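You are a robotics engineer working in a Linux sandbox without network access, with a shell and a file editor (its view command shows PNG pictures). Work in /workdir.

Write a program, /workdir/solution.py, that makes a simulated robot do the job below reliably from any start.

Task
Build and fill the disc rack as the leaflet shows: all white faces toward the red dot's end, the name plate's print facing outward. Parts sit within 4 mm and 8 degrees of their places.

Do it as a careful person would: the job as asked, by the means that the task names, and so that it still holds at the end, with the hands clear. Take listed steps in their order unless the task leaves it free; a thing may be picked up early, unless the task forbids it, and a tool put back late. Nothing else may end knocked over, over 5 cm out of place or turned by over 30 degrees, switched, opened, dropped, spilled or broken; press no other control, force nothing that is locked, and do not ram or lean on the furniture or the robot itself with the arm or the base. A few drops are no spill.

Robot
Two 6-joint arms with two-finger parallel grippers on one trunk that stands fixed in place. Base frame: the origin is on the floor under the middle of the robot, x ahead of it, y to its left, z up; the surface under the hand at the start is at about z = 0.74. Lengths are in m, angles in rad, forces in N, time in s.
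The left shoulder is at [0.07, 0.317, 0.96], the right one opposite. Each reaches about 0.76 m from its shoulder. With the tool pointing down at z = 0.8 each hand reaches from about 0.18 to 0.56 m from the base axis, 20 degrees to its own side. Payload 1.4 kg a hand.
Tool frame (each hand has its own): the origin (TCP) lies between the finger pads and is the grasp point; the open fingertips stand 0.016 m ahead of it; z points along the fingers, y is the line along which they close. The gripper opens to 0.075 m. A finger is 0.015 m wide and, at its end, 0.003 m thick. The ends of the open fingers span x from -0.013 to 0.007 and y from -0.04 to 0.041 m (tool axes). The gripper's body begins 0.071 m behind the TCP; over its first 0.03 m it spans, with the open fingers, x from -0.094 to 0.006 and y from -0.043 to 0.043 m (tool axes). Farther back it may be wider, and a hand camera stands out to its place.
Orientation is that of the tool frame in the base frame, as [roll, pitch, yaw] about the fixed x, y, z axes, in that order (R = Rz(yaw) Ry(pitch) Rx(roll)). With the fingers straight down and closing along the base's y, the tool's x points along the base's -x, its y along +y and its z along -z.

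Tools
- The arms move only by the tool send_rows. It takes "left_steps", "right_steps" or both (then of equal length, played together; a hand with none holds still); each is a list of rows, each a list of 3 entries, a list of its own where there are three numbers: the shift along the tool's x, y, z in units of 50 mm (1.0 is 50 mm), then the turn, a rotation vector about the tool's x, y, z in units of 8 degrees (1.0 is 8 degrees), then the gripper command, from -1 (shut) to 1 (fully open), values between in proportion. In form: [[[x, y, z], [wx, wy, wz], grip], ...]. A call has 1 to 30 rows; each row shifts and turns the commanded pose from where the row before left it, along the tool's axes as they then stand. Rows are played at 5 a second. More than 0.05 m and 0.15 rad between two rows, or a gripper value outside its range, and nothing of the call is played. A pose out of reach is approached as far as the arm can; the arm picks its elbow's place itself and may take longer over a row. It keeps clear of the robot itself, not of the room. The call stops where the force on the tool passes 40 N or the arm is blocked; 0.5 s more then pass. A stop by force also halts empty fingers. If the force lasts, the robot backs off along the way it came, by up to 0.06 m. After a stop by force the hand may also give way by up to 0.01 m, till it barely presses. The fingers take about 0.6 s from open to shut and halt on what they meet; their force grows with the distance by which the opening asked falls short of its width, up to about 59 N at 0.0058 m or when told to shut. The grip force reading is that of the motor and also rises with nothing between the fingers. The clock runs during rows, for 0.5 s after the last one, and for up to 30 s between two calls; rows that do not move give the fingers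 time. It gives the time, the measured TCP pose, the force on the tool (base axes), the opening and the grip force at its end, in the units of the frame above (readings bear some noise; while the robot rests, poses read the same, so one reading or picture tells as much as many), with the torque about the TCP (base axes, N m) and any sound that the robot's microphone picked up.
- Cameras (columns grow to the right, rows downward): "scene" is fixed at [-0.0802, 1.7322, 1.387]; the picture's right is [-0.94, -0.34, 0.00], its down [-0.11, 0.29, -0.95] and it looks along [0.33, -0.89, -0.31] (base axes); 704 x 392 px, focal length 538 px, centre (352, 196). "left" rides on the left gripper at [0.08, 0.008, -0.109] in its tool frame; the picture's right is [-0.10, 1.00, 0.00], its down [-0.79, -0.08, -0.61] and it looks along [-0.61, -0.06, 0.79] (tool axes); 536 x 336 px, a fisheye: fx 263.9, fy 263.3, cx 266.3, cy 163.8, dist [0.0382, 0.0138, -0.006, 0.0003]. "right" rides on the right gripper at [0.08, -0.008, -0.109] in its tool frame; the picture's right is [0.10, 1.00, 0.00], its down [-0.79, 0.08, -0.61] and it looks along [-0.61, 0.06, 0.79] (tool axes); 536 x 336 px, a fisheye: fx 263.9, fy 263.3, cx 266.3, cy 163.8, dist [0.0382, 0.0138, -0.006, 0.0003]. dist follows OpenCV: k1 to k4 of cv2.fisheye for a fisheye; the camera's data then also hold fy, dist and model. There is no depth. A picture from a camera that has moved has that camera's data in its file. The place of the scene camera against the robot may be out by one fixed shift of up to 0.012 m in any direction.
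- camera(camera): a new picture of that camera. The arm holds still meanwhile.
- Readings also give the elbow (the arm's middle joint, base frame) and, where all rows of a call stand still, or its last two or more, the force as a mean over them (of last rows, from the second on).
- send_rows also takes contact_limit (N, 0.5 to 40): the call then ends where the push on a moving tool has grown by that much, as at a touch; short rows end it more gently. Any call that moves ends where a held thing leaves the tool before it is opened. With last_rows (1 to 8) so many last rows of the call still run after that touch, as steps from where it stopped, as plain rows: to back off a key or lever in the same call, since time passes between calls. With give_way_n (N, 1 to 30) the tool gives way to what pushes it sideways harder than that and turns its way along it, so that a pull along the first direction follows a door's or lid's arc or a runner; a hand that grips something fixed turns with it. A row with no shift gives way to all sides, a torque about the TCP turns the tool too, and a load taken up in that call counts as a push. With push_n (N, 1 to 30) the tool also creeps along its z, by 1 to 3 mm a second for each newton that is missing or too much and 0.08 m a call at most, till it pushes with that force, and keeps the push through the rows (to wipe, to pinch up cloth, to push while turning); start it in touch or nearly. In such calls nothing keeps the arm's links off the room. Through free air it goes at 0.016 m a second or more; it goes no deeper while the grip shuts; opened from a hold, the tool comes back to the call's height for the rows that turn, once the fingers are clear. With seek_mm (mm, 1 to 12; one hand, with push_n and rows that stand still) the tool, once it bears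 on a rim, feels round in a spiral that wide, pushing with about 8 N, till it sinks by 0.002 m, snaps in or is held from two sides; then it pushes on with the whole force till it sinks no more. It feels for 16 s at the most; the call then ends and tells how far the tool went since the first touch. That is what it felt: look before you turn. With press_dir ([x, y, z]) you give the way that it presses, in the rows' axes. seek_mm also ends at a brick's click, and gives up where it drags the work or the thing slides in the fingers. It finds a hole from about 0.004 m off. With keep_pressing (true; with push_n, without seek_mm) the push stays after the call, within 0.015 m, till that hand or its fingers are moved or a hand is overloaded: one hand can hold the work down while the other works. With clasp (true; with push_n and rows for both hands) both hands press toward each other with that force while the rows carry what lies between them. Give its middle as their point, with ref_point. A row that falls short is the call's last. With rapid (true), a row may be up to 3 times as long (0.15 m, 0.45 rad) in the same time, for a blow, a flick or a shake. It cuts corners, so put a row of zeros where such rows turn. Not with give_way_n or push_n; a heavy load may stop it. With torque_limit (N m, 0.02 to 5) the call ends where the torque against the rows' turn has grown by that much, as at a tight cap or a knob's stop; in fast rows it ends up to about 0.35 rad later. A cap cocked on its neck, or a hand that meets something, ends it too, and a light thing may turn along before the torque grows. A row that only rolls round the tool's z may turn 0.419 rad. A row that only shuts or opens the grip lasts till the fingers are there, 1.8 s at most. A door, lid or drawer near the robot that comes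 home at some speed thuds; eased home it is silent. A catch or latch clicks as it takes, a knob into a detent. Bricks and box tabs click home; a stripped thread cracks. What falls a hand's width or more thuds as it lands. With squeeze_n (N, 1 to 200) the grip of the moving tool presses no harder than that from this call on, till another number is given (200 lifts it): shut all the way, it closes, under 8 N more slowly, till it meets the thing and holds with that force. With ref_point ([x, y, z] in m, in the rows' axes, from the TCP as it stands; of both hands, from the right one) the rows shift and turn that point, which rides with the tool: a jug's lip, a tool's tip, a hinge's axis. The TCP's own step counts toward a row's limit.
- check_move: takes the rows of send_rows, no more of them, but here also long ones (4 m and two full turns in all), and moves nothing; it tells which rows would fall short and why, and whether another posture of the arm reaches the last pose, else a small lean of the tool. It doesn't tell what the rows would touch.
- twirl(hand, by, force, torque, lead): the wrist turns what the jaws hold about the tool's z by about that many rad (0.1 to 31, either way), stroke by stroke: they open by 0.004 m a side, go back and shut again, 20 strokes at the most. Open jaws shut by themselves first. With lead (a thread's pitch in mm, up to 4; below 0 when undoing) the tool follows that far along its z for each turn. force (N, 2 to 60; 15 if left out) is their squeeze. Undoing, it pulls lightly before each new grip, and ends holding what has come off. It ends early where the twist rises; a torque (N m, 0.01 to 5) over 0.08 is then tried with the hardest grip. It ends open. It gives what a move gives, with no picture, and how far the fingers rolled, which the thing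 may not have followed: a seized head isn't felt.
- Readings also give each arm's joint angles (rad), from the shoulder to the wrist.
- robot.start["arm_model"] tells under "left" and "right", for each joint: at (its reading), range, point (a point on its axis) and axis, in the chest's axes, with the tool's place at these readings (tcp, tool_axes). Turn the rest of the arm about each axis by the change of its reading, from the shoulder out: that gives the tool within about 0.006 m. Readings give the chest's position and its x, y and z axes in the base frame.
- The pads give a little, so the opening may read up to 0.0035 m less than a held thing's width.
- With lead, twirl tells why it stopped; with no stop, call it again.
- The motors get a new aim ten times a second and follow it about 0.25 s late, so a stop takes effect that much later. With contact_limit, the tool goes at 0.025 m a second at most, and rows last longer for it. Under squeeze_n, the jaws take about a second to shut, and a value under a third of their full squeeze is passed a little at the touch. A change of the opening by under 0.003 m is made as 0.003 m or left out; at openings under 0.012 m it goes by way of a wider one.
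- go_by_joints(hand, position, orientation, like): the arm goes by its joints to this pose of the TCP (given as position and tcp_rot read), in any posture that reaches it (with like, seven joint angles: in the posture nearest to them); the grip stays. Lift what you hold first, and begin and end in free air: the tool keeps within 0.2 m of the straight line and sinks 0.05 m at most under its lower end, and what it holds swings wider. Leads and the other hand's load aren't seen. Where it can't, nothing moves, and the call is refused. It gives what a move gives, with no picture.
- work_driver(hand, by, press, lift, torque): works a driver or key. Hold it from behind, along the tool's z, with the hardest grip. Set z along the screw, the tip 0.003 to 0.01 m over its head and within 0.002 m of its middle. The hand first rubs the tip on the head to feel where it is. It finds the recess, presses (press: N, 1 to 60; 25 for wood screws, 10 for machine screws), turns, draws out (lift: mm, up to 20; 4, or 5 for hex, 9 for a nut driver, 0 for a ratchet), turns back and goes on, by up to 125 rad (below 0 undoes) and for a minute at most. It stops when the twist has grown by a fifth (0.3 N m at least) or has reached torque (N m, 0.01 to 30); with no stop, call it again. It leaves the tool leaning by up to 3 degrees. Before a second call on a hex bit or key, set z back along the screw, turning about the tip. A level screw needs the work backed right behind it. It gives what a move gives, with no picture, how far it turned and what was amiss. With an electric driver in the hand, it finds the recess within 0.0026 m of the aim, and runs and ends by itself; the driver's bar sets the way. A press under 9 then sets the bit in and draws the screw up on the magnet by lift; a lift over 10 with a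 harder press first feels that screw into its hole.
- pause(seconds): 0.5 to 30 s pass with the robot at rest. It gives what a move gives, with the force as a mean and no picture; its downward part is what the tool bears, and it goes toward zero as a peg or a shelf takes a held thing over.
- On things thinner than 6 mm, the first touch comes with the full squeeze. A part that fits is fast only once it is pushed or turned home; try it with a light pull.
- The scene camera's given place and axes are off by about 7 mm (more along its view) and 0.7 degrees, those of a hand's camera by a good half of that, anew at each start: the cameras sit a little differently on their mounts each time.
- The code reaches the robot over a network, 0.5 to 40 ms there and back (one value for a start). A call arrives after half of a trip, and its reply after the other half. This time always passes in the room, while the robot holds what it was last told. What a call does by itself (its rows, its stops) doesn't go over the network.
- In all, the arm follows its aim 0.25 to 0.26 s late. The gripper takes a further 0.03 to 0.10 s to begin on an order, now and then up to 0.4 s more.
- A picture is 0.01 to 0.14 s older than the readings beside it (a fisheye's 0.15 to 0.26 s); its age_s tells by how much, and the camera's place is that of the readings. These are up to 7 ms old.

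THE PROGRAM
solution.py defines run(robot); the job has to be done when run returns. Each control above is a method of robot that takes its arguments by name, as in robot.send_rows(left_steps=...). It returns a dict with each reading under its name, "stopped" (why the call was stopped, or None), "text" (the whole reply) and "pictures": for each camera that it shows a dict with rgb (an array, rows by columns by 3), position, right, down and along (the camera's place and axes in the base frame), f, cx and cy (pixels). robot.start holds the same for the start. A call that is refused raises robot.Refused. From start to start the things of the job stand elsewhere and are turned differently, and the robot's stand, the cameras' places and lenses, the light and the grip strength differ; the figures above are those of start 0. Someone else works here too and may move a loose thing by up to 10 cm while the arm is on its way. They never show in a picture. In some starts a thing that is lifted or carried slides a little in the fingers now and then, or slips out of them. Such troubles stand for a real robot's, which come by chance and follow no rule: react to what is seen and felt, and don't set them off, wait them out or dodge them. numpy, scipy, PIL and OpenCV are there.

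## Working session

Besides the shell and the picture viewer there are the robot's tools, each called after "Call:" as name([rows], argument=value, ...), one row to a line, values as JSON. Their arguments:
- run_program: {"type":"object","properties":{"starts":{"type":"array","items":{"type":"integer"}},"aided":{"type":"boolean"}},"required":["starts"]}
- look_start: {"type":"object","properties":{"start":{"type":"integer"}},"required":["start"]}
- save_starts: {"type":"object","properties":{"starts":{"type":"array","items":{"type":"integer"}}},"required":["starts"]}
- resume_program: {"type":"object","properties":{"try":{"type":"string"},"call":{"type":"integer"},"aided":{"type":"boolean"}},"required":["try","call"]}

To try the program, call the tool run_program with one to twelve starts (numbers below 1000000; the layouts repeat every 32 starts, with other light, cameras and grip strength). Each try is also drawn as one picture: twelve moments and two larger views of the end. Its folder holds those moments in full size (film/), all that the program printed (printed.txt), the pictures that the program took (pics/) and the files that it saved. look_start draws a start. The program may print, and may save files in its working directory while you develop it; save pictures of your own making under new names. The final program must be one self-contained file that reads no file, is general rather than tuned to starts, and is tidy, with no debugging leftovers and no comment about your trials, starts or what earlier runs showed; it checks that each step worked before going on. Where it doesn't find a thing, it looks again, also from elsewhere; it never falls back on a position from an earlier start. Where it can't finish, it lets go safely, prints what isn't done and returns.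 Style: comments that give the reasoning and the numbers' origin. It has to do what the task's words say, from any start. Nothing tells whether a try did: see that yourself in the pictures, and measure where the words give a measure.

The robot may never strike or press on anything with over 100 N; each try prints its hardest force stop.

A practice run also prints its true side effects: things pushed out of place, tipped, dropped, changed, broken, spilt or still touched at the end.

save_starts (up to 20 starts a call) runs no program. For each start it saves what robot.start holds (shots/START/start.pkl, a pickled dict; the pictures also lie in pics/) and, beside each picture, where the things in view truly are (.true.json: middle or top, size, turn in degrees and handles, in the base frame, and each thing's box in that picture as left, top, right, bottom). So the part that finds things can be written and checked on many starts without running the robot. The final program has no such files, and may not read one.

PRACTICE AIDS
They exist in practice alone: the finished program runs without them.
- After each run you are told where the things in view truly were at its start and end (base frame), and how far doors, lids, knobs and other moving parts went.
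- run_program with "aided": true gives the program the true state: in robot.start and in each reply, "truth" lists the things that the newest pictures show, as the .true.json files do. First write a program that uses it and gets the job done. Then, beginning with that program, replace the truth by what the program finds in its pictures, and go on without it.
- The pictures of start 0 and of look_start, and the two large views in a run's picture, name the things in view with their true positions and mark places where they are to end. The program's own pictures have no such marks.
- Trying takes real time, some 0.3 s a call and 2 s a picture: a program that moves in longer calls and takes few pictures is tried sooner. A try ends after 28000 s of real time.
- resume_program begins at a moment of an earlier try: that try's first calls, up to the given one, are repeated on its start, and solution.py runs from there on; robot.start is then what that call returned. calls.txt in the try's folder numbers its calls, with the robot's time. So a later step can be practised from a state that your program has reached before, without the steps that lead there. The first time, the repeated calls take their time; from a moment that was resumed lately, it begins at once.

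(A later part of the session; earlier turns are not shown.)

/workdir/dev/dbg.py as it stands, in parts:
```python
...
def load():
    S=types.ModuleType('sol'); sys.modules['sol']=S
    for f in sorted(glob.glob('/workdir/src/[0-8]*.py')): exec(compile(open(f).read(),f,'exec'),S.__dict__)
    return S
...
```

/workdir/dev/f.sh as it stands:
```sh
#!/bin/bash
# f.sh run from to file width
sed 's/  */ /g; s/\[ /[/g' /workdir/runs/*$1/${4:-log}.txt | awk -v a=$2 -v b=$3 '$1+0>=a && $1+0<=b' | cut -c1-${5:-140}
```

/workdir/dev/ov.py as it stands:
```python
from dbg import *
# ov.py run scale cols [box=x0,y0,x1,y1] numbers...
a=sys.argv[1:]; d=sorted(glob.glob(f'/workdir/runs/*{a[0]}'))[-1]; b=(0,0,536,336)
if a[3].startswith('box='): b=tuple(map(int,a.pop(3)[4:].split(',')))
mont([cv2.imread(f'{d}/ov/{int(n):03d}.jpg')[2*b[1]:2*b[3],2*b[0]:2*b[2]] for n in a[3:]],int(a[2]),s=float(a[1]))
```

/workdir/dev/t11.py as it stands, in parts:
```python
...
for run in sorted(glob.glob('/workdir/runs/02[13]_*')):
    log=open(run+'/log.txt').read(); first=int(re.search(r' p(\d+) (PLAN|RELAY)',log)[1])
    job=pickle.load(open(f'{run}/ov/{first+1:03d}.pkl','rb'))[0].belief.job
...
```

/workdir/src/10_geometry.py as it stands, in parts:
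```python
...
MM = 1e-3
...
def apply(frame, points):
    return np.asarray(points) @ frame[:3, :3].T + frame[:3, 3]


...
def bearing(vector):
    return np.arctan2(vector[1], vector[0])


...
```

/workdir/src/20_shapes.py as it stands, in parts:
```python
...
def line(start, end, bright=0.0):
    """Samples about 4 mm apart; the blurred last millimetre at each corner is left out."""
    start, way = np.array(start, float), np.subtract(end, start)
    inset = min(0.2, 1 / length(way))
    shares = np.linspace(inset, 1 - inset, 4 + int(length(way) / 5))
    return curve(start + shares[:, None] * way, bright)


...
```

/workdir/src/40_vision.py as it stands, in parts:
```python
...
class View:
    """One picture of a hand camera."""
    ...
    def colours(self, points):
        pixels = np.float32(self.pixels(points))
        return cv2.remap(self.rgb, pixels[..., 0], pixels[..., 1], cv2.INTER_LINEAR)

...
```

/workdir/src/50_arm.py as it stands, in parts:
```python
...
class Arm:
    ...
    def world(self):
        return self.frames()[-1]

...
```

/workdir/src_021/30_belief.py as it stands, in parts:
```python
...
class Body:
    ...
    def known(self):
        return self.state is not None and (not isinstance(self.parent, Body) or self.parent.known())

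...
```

View /workdir/v/m1.png

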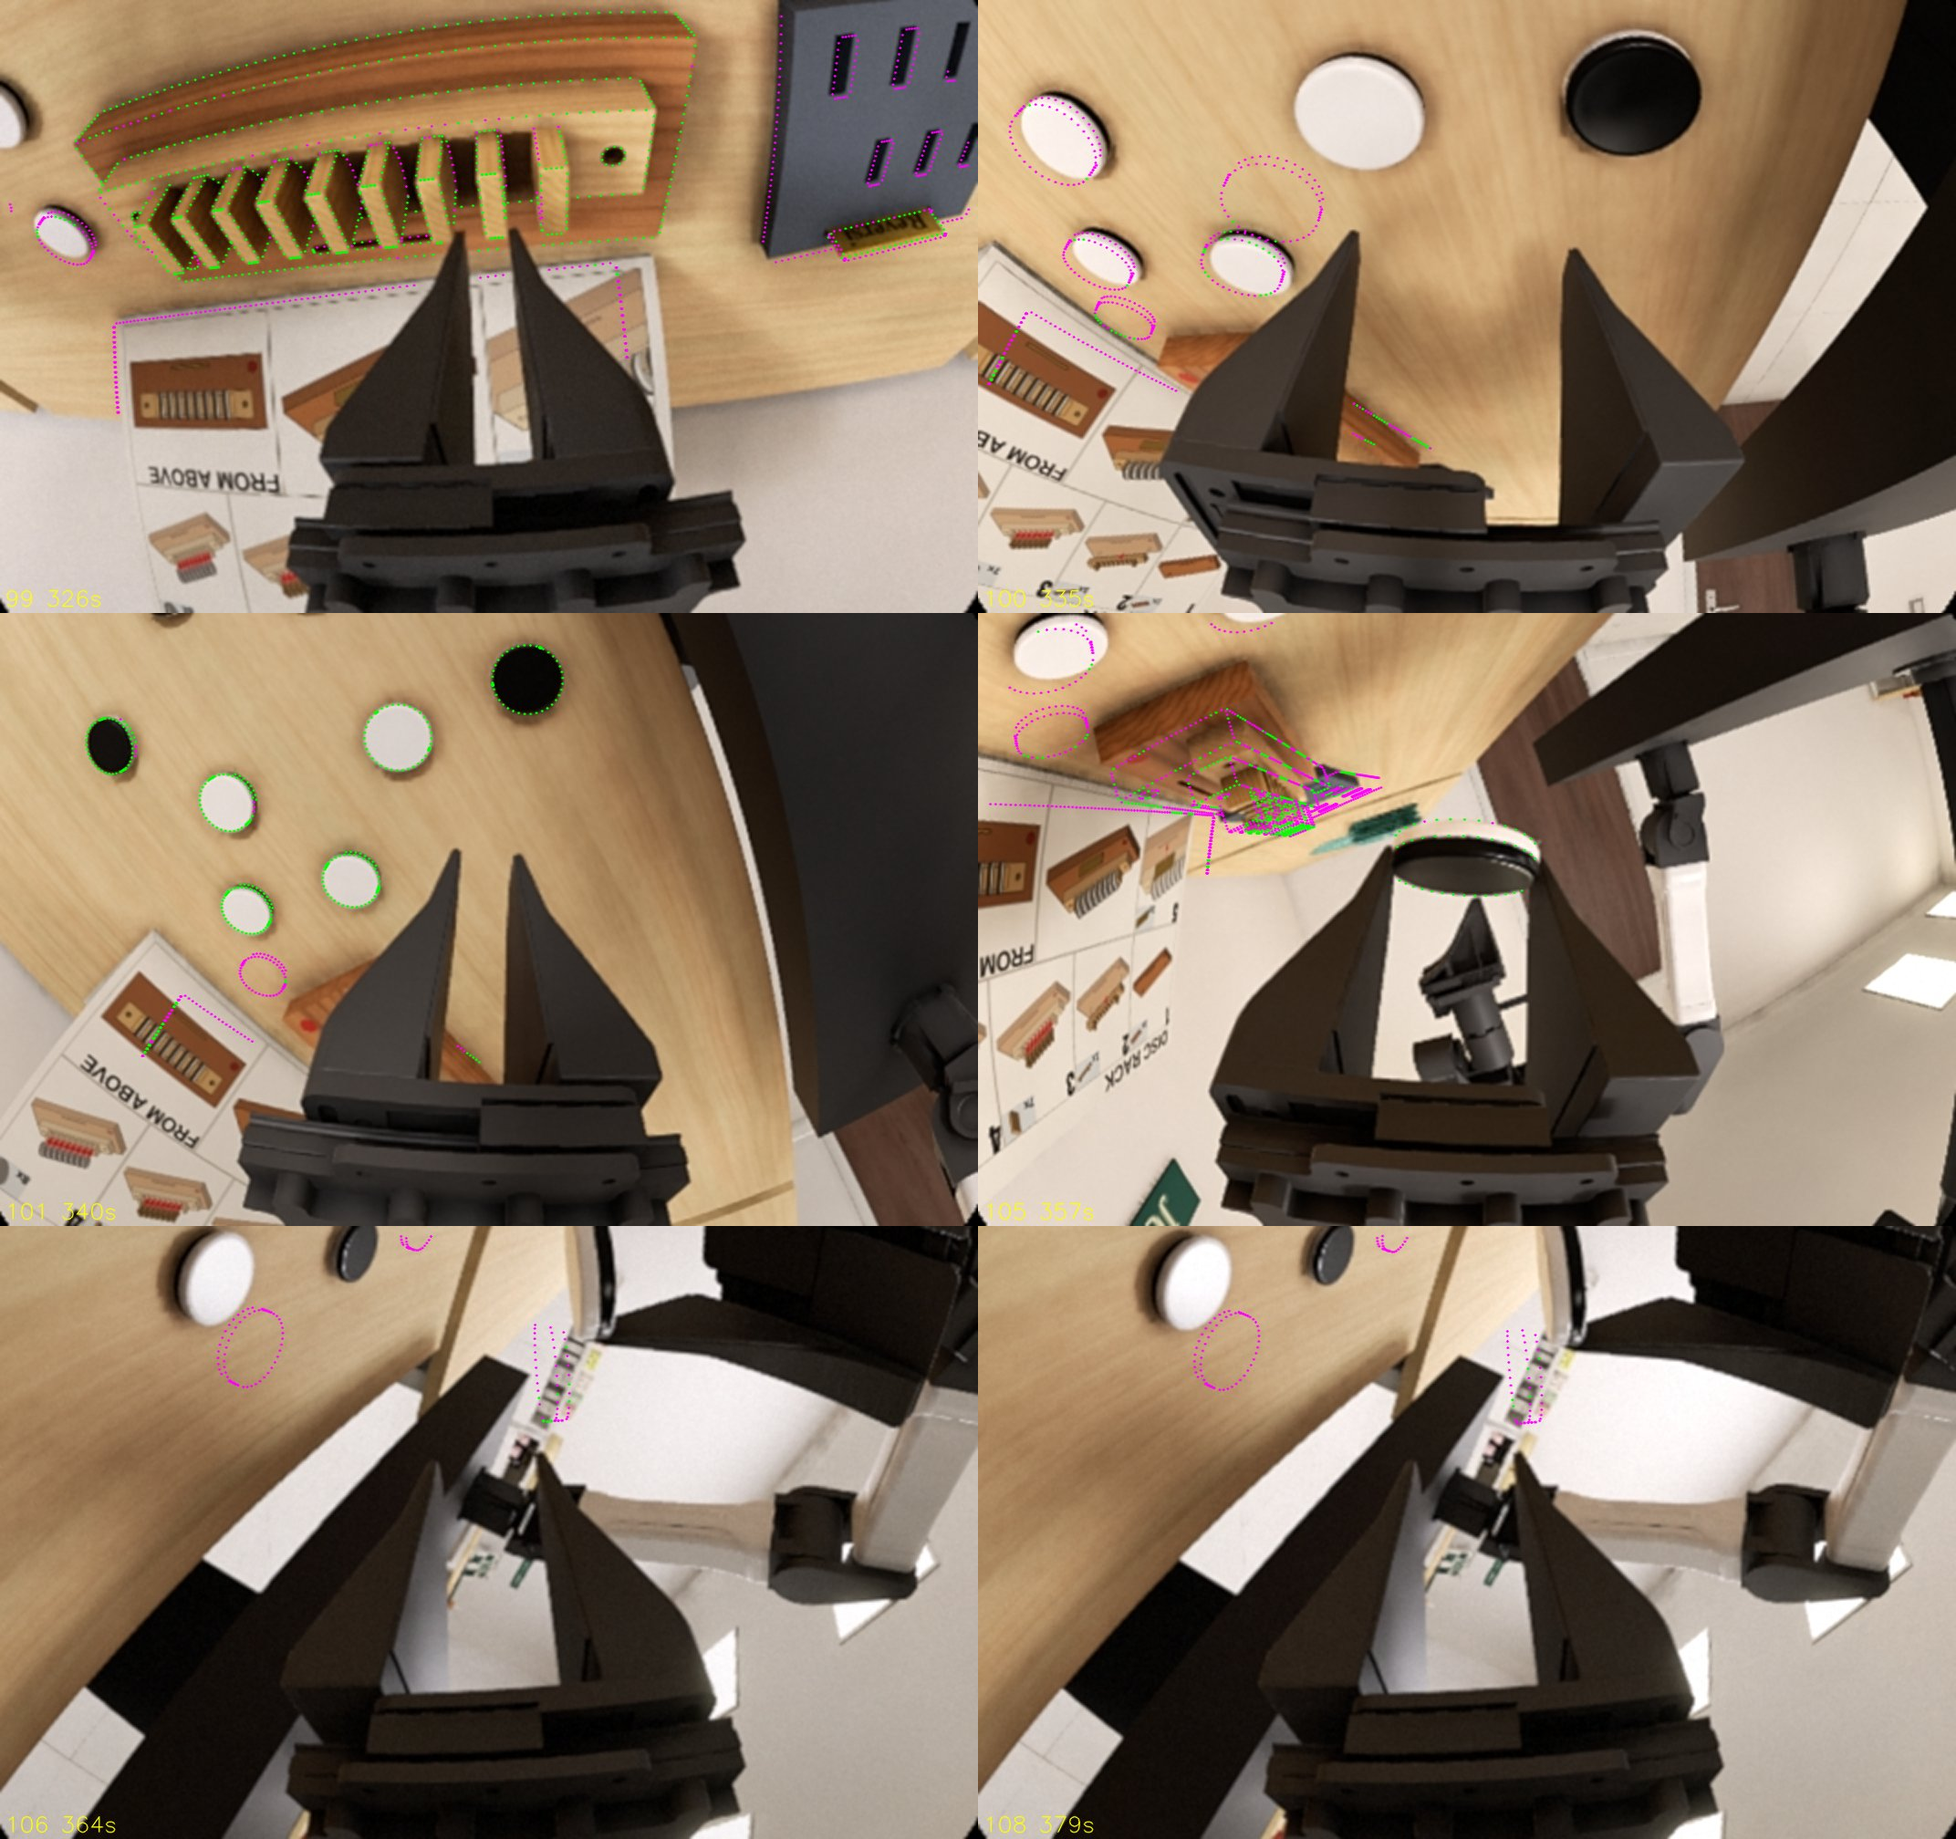

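View /workdir/v/m.png

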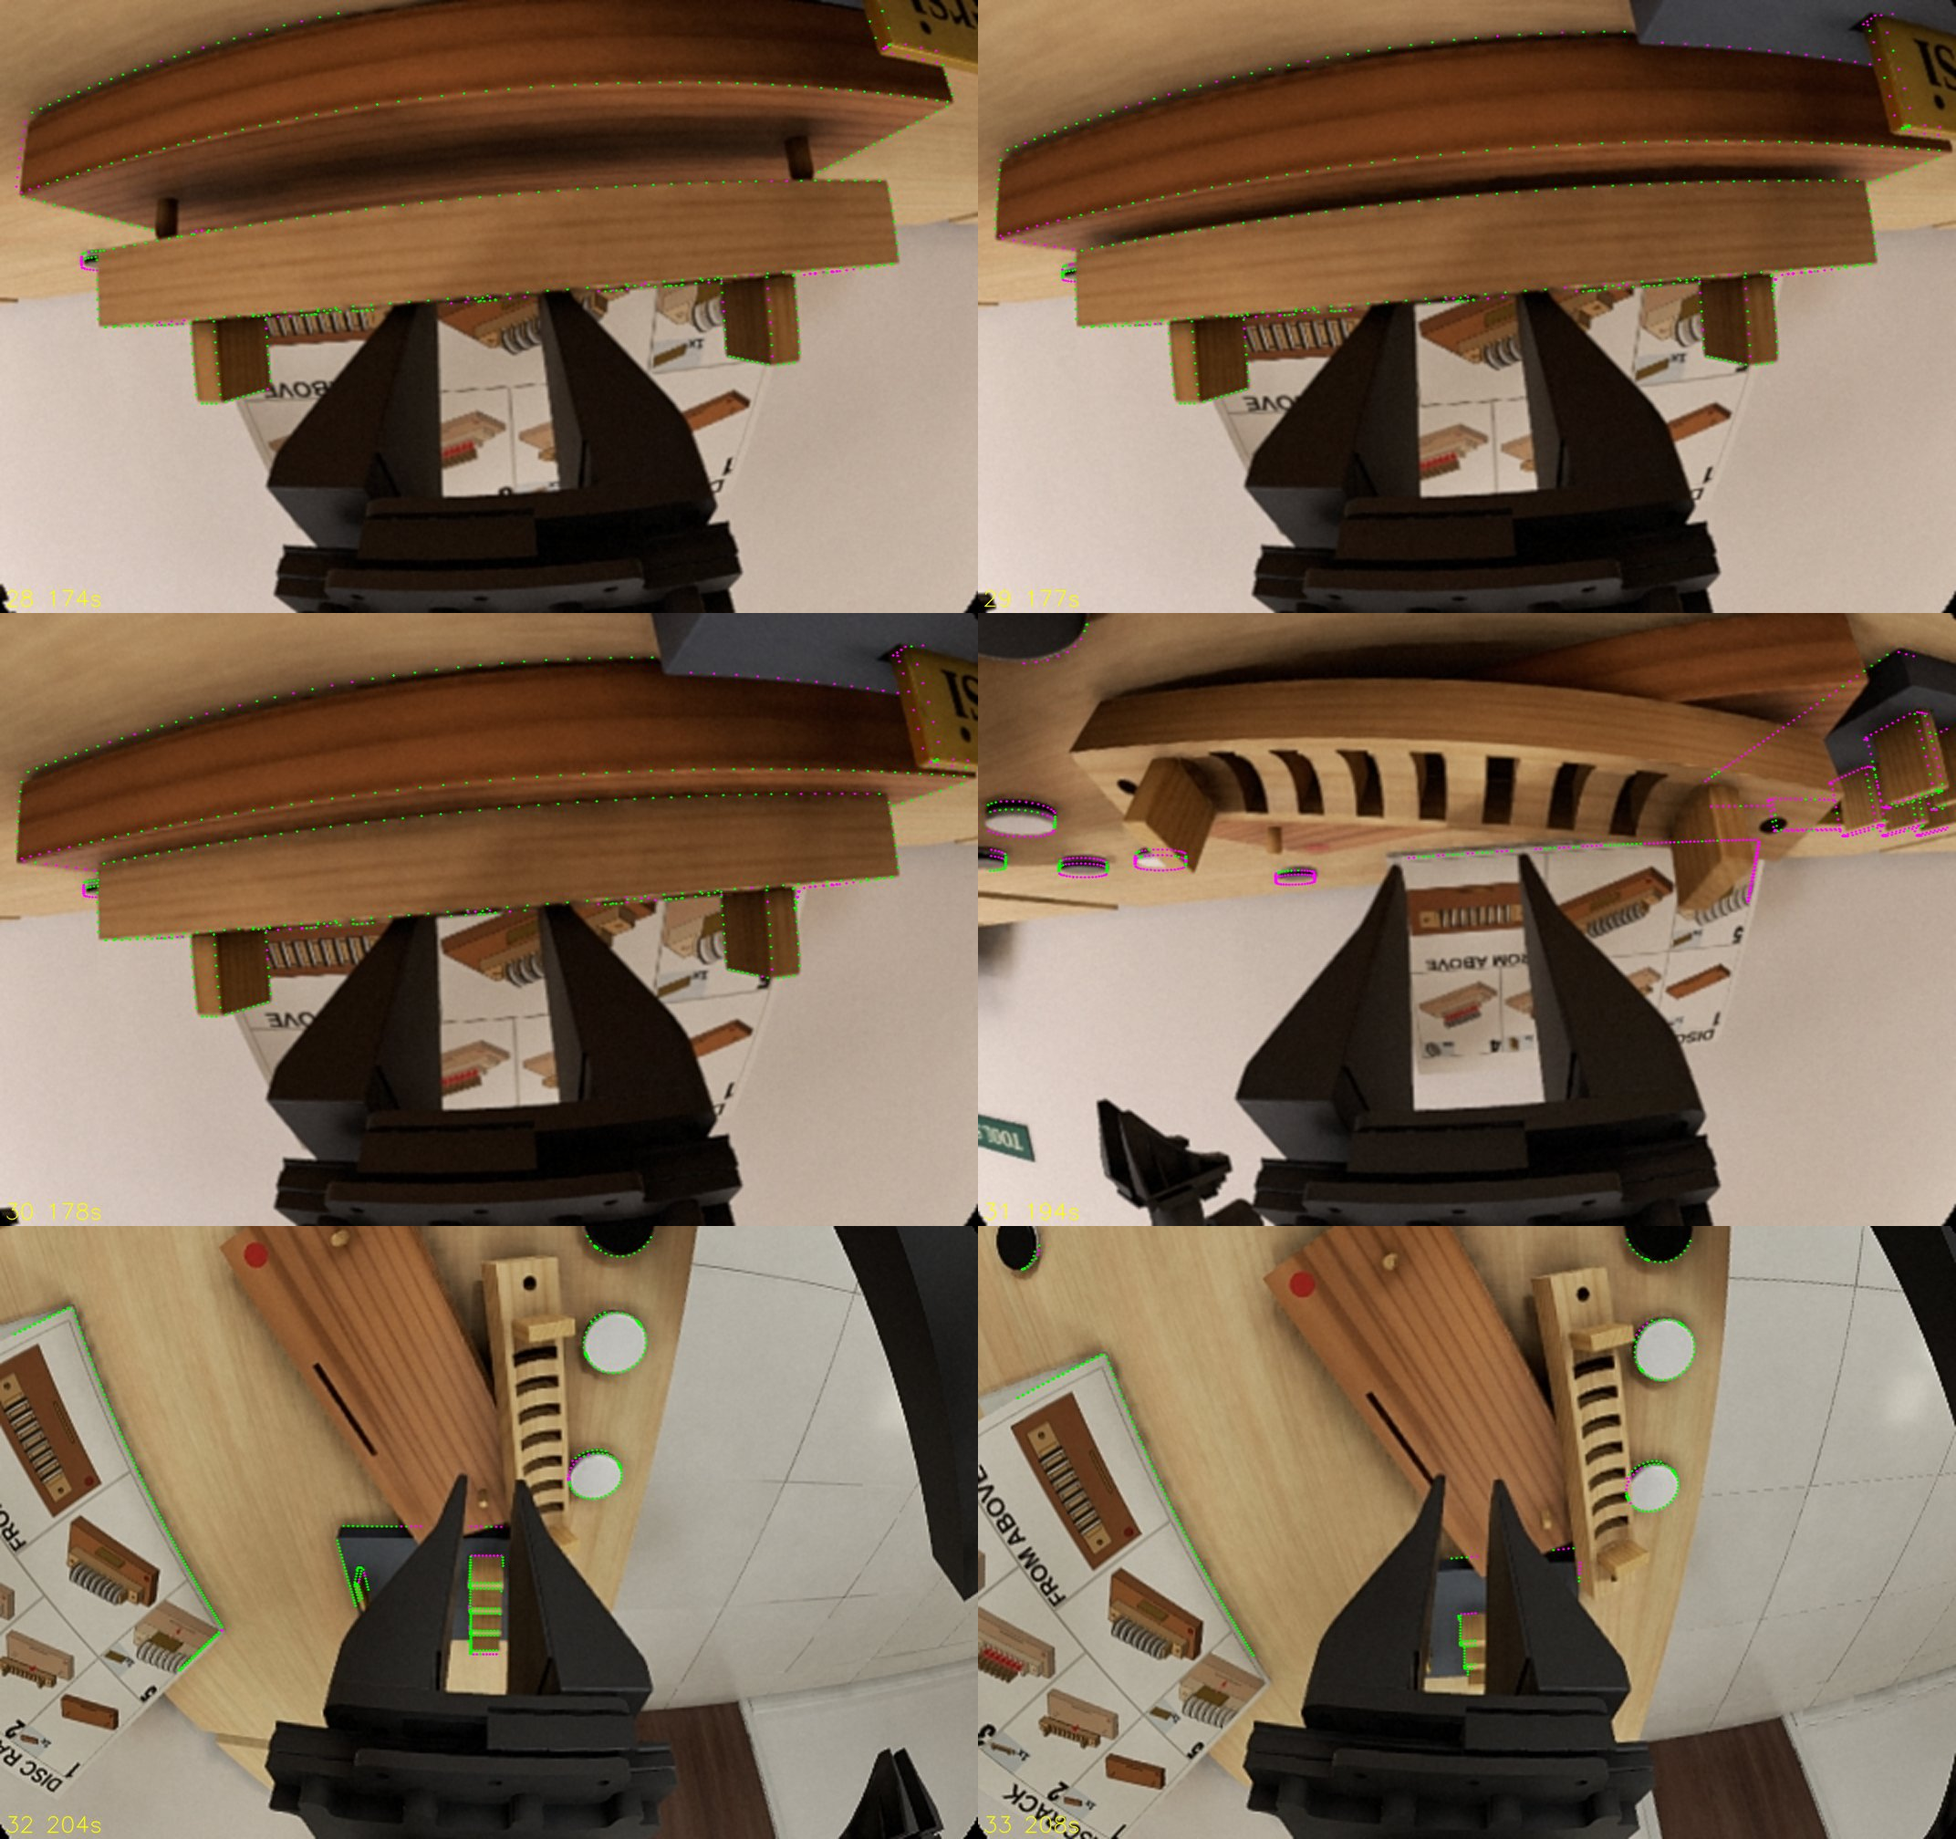

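```bash
cd /workdir/dev && cat ../exp/resume.py; bash f.sh 025_start133 0 150 log 150 | head -40; cat > armst.py <<'E'
from dbg import *
S=load()
run=sys.argv[1]
for n in map(int,sys.argv[2:]):
    job,pic=pickle.load(open(f'/workdir/runs/{run}/ov/{n:03d}.pkl','rb'))
    f=lambda b:(b.world()[:2,3]*1e3).round().tolist()+[round(S.bearing(b.world()[:2,0])/S.DEG,1)] if b.known() else None
    print(n,*[(a.state[:6]/S.DEG).round(1) for a in job.arms],f(job.leaflet),f(job.plinth))
E
python armst.py 025_start133 3 4 5 6 7 8 9 10 11 12 13 14 16 20 30 99 102 106
```

```text
def _resume(robot, run, n):
    arm, pic = pickle.load(open(f'/workdir/runs/{run}/ov/{n:03d}.pkl', 'rb'))
    job = arm.belief.job; _G.job = job
    for a in job.arms:
        a.robot = robot
    return job, arm, View(arm.camera, pic)
8s c4 p3 stock 6 discs lost lef:0.98 rig:0.98 lef:0.97 lea:0.00 lea:0.80 lea:0.00 lea:0.00 lea:0.00 lea:0.00 lea:0.99 lea:0.00 lea:0.00 lea:0.99 lea:0
22s c8 p4 GONE disc no. 1 rig:0.98 lea:0.74 pli:0.00 hol:0.00 rai:0.00 dis:0.00
22s c8 p4 stock 2 discs lost dis:0.00 dis:1.00 dis:0.00 dis:0.94 dis:0.00 dis:0.72 dis:0.88 dis:0.97 dis:0.97 dis:0.95 dis:0.00 dis:0.82 dis:1.00 dis:
27s c11 p5 stock 0 discs lost rig:0.97 lea:0.00 pli:0.00 hol:0.00 rai:0.00 dis:1.00 dis:0.00 dis:1.00 dis:0.96 dis:0.90 dis:0.92 dis:1.00 dis:1.00 dis
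27s c11 p5 PLAN rail left 0.14 left 0.15 5 5 
49s c15 p6 SETBACK the rail is not where it was rai:0.00 rai:0.00
55s c19 p7 GONE disc no. 1 lef:0.96 lea:0.59 pli:0.96 hol:0.76 rai:0.97 rai:0.70 rai:0.72 rai:0.67 rai:0.00 dis:0.00
55s c19 p7 GONE disc no. 7 dis:0.00 dis:0.00 dis:0.00 dis:0.00 dis:0.00 dis:0.00
55s c19 p7 stock 0 discs lost dis:0.00 dis:0.67 dis:0.89 dis:0.72 dis:0.00
55s c19 p7 PLAN rail left 0.35 left 0.19 4 4 
63s c22 p8 aim rail [2.5 1.6 -0.6 0.4 0. -0.4] rai:0.82
65s c24 p9 aim rail [1.3 0.3 0.7 0.3 -0.1 -0.1] rai:0.80 rai:0.00
67s c26 p10 aim rail [-0.6 -0.7 -0.3 0.3 -0.1 -0.1] rai:0.78 rai:0.00
75s c32 p11 aim plinth [-4.3 -2.9 -1.1 0.3 -0.6 0.3] pli:0.89 rai:0.80
78s c35 p12 aim plinth [-1.8 -1.3 0.2 0.2 -0.3 0.3] pli:0.87 rai:0.81
79s c37 p13 aim plinth [0.5 -0.1 -0.1 -0.2 -0. 0.2] pli:0.90 rai:0.83
82s c39 p14 A rail [-0.03 -0.19 -7.64] [-0.15 -0.12 0.05] [0.4 -0.1 0.4] 0.87 pli:0.87 rai:0.83
83s c41 p15 C rail [-1.47 -0.65 -13.11] [-0.12 0.08 -0.03] [1.6 0.7 2.4] 0.84 pli:0.84 rai:0.86
86s c45 p16 SEATED rail 0.92 True pli:0.87
86s c45 p16 PLAN divider no. 1 left 0.1 left 0.09 22 22 
91s c48 p17 aim divider no. 1 [-6.9 -0.4 -0.8 -0.8 -0.4 -0.8] hol:0.80 hol:0.00
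93s c50 p18 aim divider no. 1 [1. 0.9 -1.2 -0.5 -0.4 -0.7] hol:0.83
94s c52 p19 aim divider no. 1 [-0.7 1.5 -0.9 -0. -0.1 0. ] hol:0.83
96s c54 p20 aim divider no. 1 [0.2 1.3 -1.5 0. -0.2 0.1] hol:0.84
104s c60 p21 aim rail [2.3 -2.9 0.8 0.8 -3.4 -0.2] pli:0.90 div:0.75
107s c63 p22 aim rail [-0.8 1. -0.8 0.4 3.8 0.5] pli:0.87 div:0.98
109s c66 p23 aim rail [-1.2 0.4 0.6 0. -0.1 -0.3] pli:0.88 div:0.97
111s c68 p24 A divider no. 1 [0.73 1.22 -2.2 ] [12.01 0.07 -0.02] [-1.7 0.6 3.1] 0.87 pli:0.87 div:0.76
114s c72 p25 aim rail [-0.5 -0.6 0.4 -0.1 0.1 0.1] pli:0.88 div:0.93
116s c74 p26 A divider no. 1 [0.17 2.37 -4.1 ] [12.29 -0.1 0.09] [0.4 0.5 1.8] 0.87 pli:0.87 div:0.94
119s c76 p27 B divider no. 1 [0.2 0.66 -8.32] [0.43 0.61 0.6 ] [-6.5 0.4 0.2] 0.86 pli:0.86 div:0.85
121s c78 p28 C divider no. 1 [0.24 -0.25 -17.7 ] [-0.2 0.08 0.09] [-6. 0.6 0.2] 0.86 pli:0.86 div:0.84
124s c82 p29 SEATED divider no. 1 0.88 True pli:0.87
124s c82 p29 PLAN divider no. 2 left 0.08 left 0.07 22 22 
129s c85 p30 aim divider no. 2 [2.8 0.6 -0.7 0. -0. 0.2] hol:0.83
131s c87 p31 aim divider no. 2 [-1.5 1.7 1.4 -0.1 0. -0.5] hol:0.82
132s c89 p32 aim divider no. 2 [0.5 1.2 -1.3 -0.3 -0.6 -0.5] hol:0.82
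140s c95 p33 aim rail [-1.1 -0.5 -0.1 0.7 0.2 -0.1] pli:0.89 div:0.82
142s c97 p34 aim rail [-0.4 0.3 0.6 0.3 -0.2 0.3] pli:0.87 div:0.92
144s c99 p35 A divider no. 2 [0.22 2.28 -4.4 ] [12.34 0.08 0.28] [-0.6 -0.8 1.4] 0.86 pli:0.86 div:0.85Traceback (most recent call last):
  File "/workdir/dev/armst.py", line 7, in <module>
    print(n,*[(a.state[:6]/S.DEG).round(1) for a in job.arms],f(job.leaflet),f(job.plinth))
                                                    ^^^^^^^^
AttributeError: 'Arm' object has no attribute 'arms'
```

```bash
cd /workdir/dev && sed -i "s/    job,pic=pickle.load(\(.*\))$/    arm,pic=pickle.load(\1); job=arm.belief.job/" armst.py && python armst.py 025_start133 3 4 5 6 7 8 9 16 30 99 102 106; python ov.py 025_start133 0.8 2 3 4 5 7
```

```text
3 [0. 0. 0. 0. 0. 0.] [0. 0. 0. 0. 0. 0.] None None
4 [-0.1  0.1  0.2  1.6 -0.1 -0.2] [-0.  0.  0. -0.  0.  0.] [610.0, 179.0, np.float64(-83.6)] [498.0, 238.0, np.float64(94.0)]
5 [ 1.4  0.3 -0.   1.6  0.4 -4.3] [-0.5 -0.7  0.4  3.7  0.6 -0.1] [624.0, 207.0, np.float64(-77.8)] [504.0, 253.0, np.float64(99.8)]
6 [ 2.4  0.4 -0.3  1.7  0.5 -5.3] [ 0.2 -0.5  0.3  2.3  1.4 -0.9] [629.0, 220.0, np.float64(-75.7)] [506.0, 262.0, np.float64(101.9)]
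7 [ 2.4  0.4 -0.3  1.7  0.5 -5.3] [ 0.2 -0.5  0.3  2.3  1.4 -0.9] [629.0, 220.0, np.float64(-75.7)] [506.0, 262.0, np.float64(101.9)]
8 [ 6.1  0.3 -0.2  1.5 -0.1  0.3] [ 1.1 -0.6  0.4  2.3  0.7  0.1] [620.0, 228.0, np.float64(-77.5)] [496.0, 287.0, np.float64(100.1)]
9 [ 6.5  0.4 -0.3  1.4 -0.3  1.2] [ 1.1 -0.6  0.3  2.3  0.6  0.3] [622.0, 230.0, np.float64(-78.1)] [498.0, 291.0, np.float64(99.5)]
16 [ 6.8  0.4 -0.2  1.6 -0.6  1.6] [ 1.2 -0.6  0.3  2.3  0.5  0.4] [622.0, 231.0, np.float64(-78.5)] [498.0, 291.0, np.float64(99.1)]
30 [ 7.1  0.4 -0.3  1.9 -0.5  2.2] [ 1.2 -0.6  0.3  2.3  0.5  0.5] [623.0, 232.0, np.float64(-78.6)] [499.0, 291.0, np.float64(98.6)]
99 [ 7.3  0.5 -0.6  1.9 -0.3  2.6] [ 1.1 -0.6  0.3  2.3  0.5  0.5] [623.0, 232.0, np.float64(-78.8)] [501.0, 293.0, np.float64(98.2)]
102 [ 7.6  0.6 -0.6  2.  -0.3  2.6] [ 1.5 -0.7  0.5  1.7  1.   0.5] [624.0, 236.0, np.float64(-78.4)] [501.0, 296.0, np.float64(98.6)]
106 [ 8.2  0.6 -0.6  2.  -0.3  2.5] [ 1.1  0.3 -0.4  1.7  1.4 -0.9] [625.0, 241.0, np.float64(-77.7)] [501.0, 300.0, np.float64(99.2)]
```

View /workdir/v/m.png

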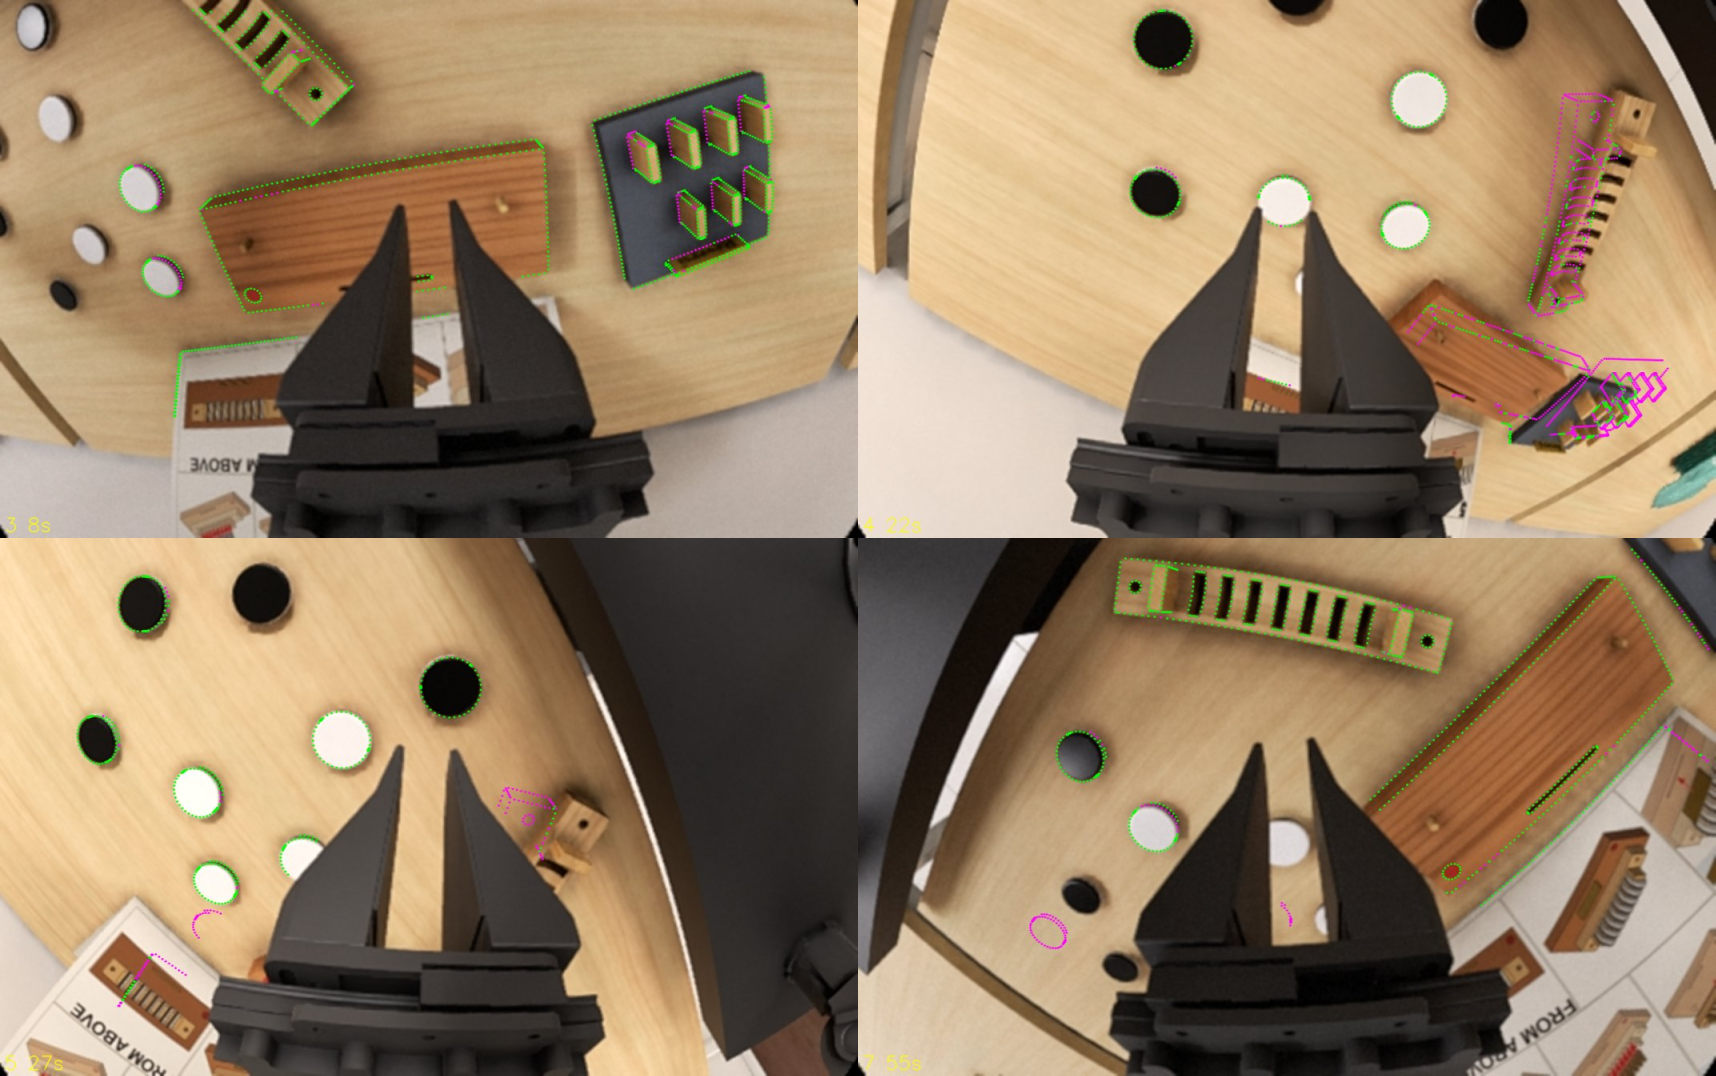

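```bash
cd /workdir/dev && grep -l leaflet ../shots/*/pics/*.true.json ../shots/*/*.true.json 2>/dev/null | head; cat dbg.py | head -60; cat > lw.py <<'E'
from dbg import *
S=load(); from sol import *
import glob
tiles=[]
for d in sorted(glob.glob('/workdir/runs/025_*')):
    ns=[int(l.split()[2][1:]) for l in open(d+'/log.txt') if 'SEATED divider' in l] or [5]*4
    arm,pic=pickle.load(open(f'{d}/ov/{ns[3]:03d}.pkl','rb')); job=arm.belief.job
    v=View(arm.camera,pic)
    if not job.leaflet.known(): print(d,'unknown'); continue
    L=job.leaflet.world()
    g=np.dstack([*np.meshgrid(np.arange(-320,320,1.)*MM,np.arange(60,-40,-1.)*MM),np.zeros((100,640))])
    im=np.uint8(v.colours(apply(L,g)))[...,::-1].copy()
    for x in(-204,204): cv2.line(im,(x+320,50),(x+320,70),(255,0,255))
    cv2.putText(im,d[-3:],(2,95),0,.5,(255,0,0)); tiles.append(im)
if len(tiles)%2: tiles.append(0*im)
cv2.imwrite('/workdir/v/m.png',np.vstack([np.hstack(tiles[i:i+2]) for i in range(0,len(tiles),2)]))
E
python lw.py
```

```text
"""development helpers: load src parts, overlays"""
import glob, pickle, json, types, sys, os, time
os.environ.setdefault('OMP_NUM_THREADS','1')
import numpy as np, cv2
np.set_printoptions(precision=3,suppress=True,linewidth=170)
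def load():
    S=types.ModuleType('sol'); sys.modules['sol']=S
    for f in sorted(glob.glob('/workdir/src/[0-8]*.py')): exec(compile(open(f).read(),f,'exec'),S.__dict__)
    return S
def overlay(view,bodies=None,s=2,text=''):
    im=cv2.resize(view.picture['rgb'][:,:,::-1],None,fx=s,fy=s,interpolation=cv2.INTER_CUBIC).copy()
    for b in bodies or [b for b in view.belief.bodies() if type(b.shape).__name__ not in('Shape','Hand','Shelf')]:
        m=view.samples([b])
        if not len(m.pixels): continue
        o,c=view.nearest_edges(m,2)
        for u,w,r in zip(m.pixels,c,o): cv2.circle(im,tuple(((u+.5)*s*16-8).astype(int)),int(6*s),(0,255,0) if w>0 and abs(r)<1 else (255,0,255),-1,cv2.LINE_AA,4)
    cv2.putText(im,text,(5,im.shape[0]-8),0,.4*s,(0,255,255),1,cv2.LINE_AA)
    return im
def mont(ims,n,f='/workdir/v/m.png',s=1):
    ims=[cv2.resize(i,None,fx=s,fy=s,interpolation=cv2.INTER_AREA) for i in ims]
    while len(ims)%n: ims.append(ims[0]*0)
    cv2.imwrite(f,np.vstack([np.hstack(ims[i:i+n]) for i in range(0,len(ims),n)]))
def truth(s):
    th={}
    for f in glob.glob(f'/workdir/shots/{s}/pics/*.true.json'):
        for t in json.load(open(f))['things']: th[(t['name'],tuple(t['centre']))]=t
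    return list(th.values())
def brief(S,T): return np.r_[T[:3,3]*1e3,S.turn_of(T)/S.DEG].round(1)
/workdir/runs/025_start146 unknown
```

View /workdir/v/m.png

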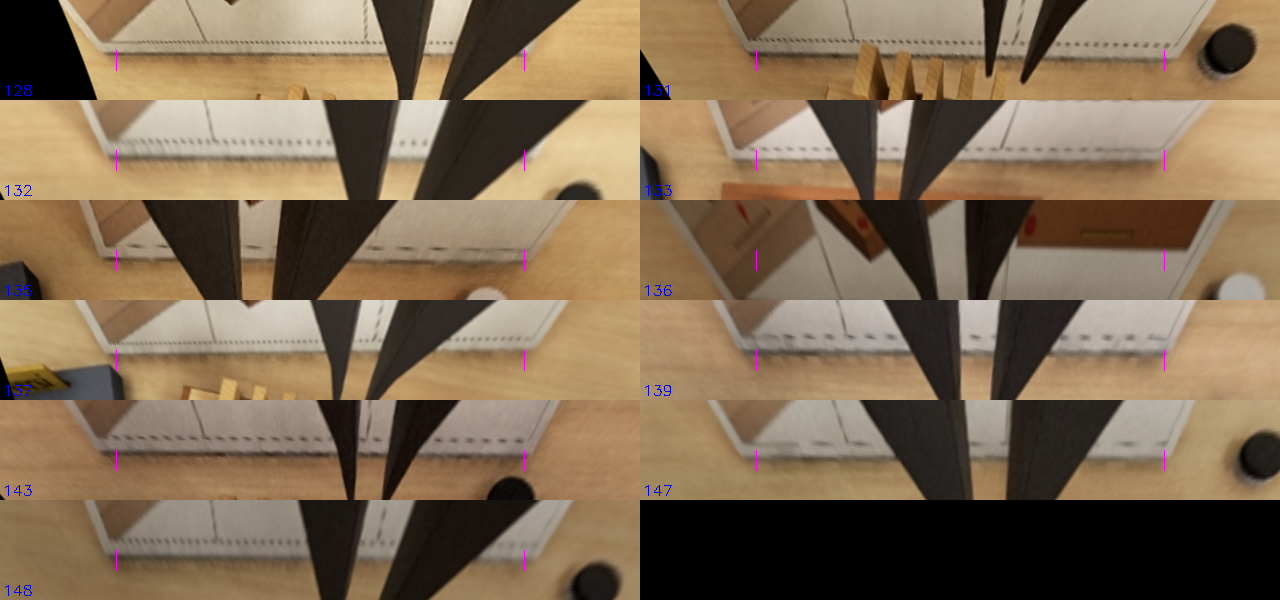

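```bash
cd /workdir/dev && python armst.py 025_start136 4 5 6 7 8 9 10 12 30 | sed 's/np.float64//g'; python ov.py 025_start136 0.7 2 3 4 5 6; for d in ../runs/025_*; do n=$(ls $d/ov/*.pkl | wc -l); echo -n "$d $(grep -c stock $d/log.txt) "; python armst.py $(basename $d) $n | cut -c1-75; done
```

```text
4 [-0.3  0.5  0.8  5.7 -1.6 -0.4] [-0. -0. -0. -0.  0.  0.] [662.0, 101.0, (-92.8)] [493.0, 113.0, (-84.5)]
5 [ 0.3  0.2  1.3  6.  -1.2 -2.2] [ 0.7 -0.2 -0.6  1.   0.7 -4. ] [674.0, 119.0, (-91.2)] [497.0, 120.0, (-82.4)]
6 [ 0.9  0.2  1.3  5.9 -1.4 -1.6] [ 1.9  0.3 -1.1  1.5  1.3 -2.6] [678.0, 127.0, (-90.0)] [496.0, 118.0, (-82.3)]
7 [ 1.3  0.8  0.3  6.1 -1.4 -0.8] [ 2.3  0.6 -1.7  1.6  1.2 -1.8] [679.0, 130.0, (-90.3)] [497.0, 124.0, (-82.7)]
8 [ 1.3  0.8  0.3  6.1 -1.5 -0.4] [ 2.6  0.4 -1.3  1.   1.  -1.3] [679.0, 129.0, (-90.6)] [496.0, 122.0, (-83.1)]
9 [ 1.5  0.8  0.3  6.2 -1.6  0.2] [ 2.8  0.7 -1.7  1.1  1.  -0.9] [680.0, 130.0, (-90.6)] [498.0, 124.0, (-83.3)]
10 [ 1.7  0.8  0.3  6.2 -1.6  0.3] [ 2.8  0.9 -2.3  1.3  1.  -1. ] [680.0, 131.0, (-90.5)] [498.0, 126.0, (-83.4)]
12 [ 2.   0.8  0.7  5.9 -1.7  0.5] [ 3.   1.1 -2.4  1.3  1.  -0.9] [680.0, 132.0, (-90.5)] [497.0, 127.0, (-83.2)]
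30 [ 2.2  0.8  0.6  6.  -1.9  0.9] [ 3.1  1.3 -2.7  1.4  1.  -0.9] [680.0, 134.0, (-90.5)] [494.0, 129.0, (-83.3)]
../runs/025_start128 9 235 [ 3.9 -0.1  1.5  4.6  0.7 -1.6] [ 3.4 -0.9  1.1 -3.4  1.2 -0. ] [614.0,
../runs/025_start131 8 269 [ 0.9 -0.3  1.1  2.5  0.9  0.5] [ 1.1 -0.8  1.5 -0.   0.7 -2.8] [690.0,
../runs/025_start132 7 254 [ 1.4 -0.6  0.8 -1.6 -1.2 -1.4] [ 1.3 -0.4 -0.  -5.   0.2 -1.7] [746.0,
../runs/025_start133 5 126 [ 8.2  0.6 -0.6  2.  -0.3  2.5] [ 1.1  0.3 -0.4  1.7  1.4 -0.8] [625.0,
../runs/025_start135 4 200 [ 0.5 -0.4  0.7  0.5  2.4  4.2] [-0.  -0.3  0.6  0.9  1.2 -2. ] [646.0,
../runs/025_start136 12 269 [ 2.2  1.1 -0.1  6.4 -2.   1.6] [ 3.2 -0.2 -0.1 -0.2  0.9 -0.5] [678.0,
../runs/025_start137 7 226 [-1.2 -1.6  2.1 -4.   2.9 -2.4] [-3.  -0.2  1.1  2.4 -1.5 -5.1] [560.0,
../runs/025_start139 9 236 [ 0.3 -0.1  0.8  1.4  1.2  1.1] [ 0.9 -0.3  0.6  1.2  2.6 -3.1] [732.0,
../runs/025_start143 8 221 [-1.5 -0.4  0.5 -2.2  0.2 -1.5] [-1.1 -0.4  0.8  0.8  1.6 -2. ] [689.0,
../runs/025_start146 300 321 [ 0.5 -0.4  0.2 -0.6  0.6 -0.7] [ 0.4 -0.3 -0.3 -1.7 -0.3 -2.1] [713.0,
../runs/025_start147 6 200 [-0.4 -0.2  0.6  0.4  0.6  2.2] [-0.3 -0.3  0.7  0.5 -0.5 -1.1] [654.0,
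../runs/025_start148 7 235 [-0.3 -0.7  1.  -3.2  1.4  0.5] [-1.2  0.   0.1  0.5  0.3 -1.6] [734.0,
```

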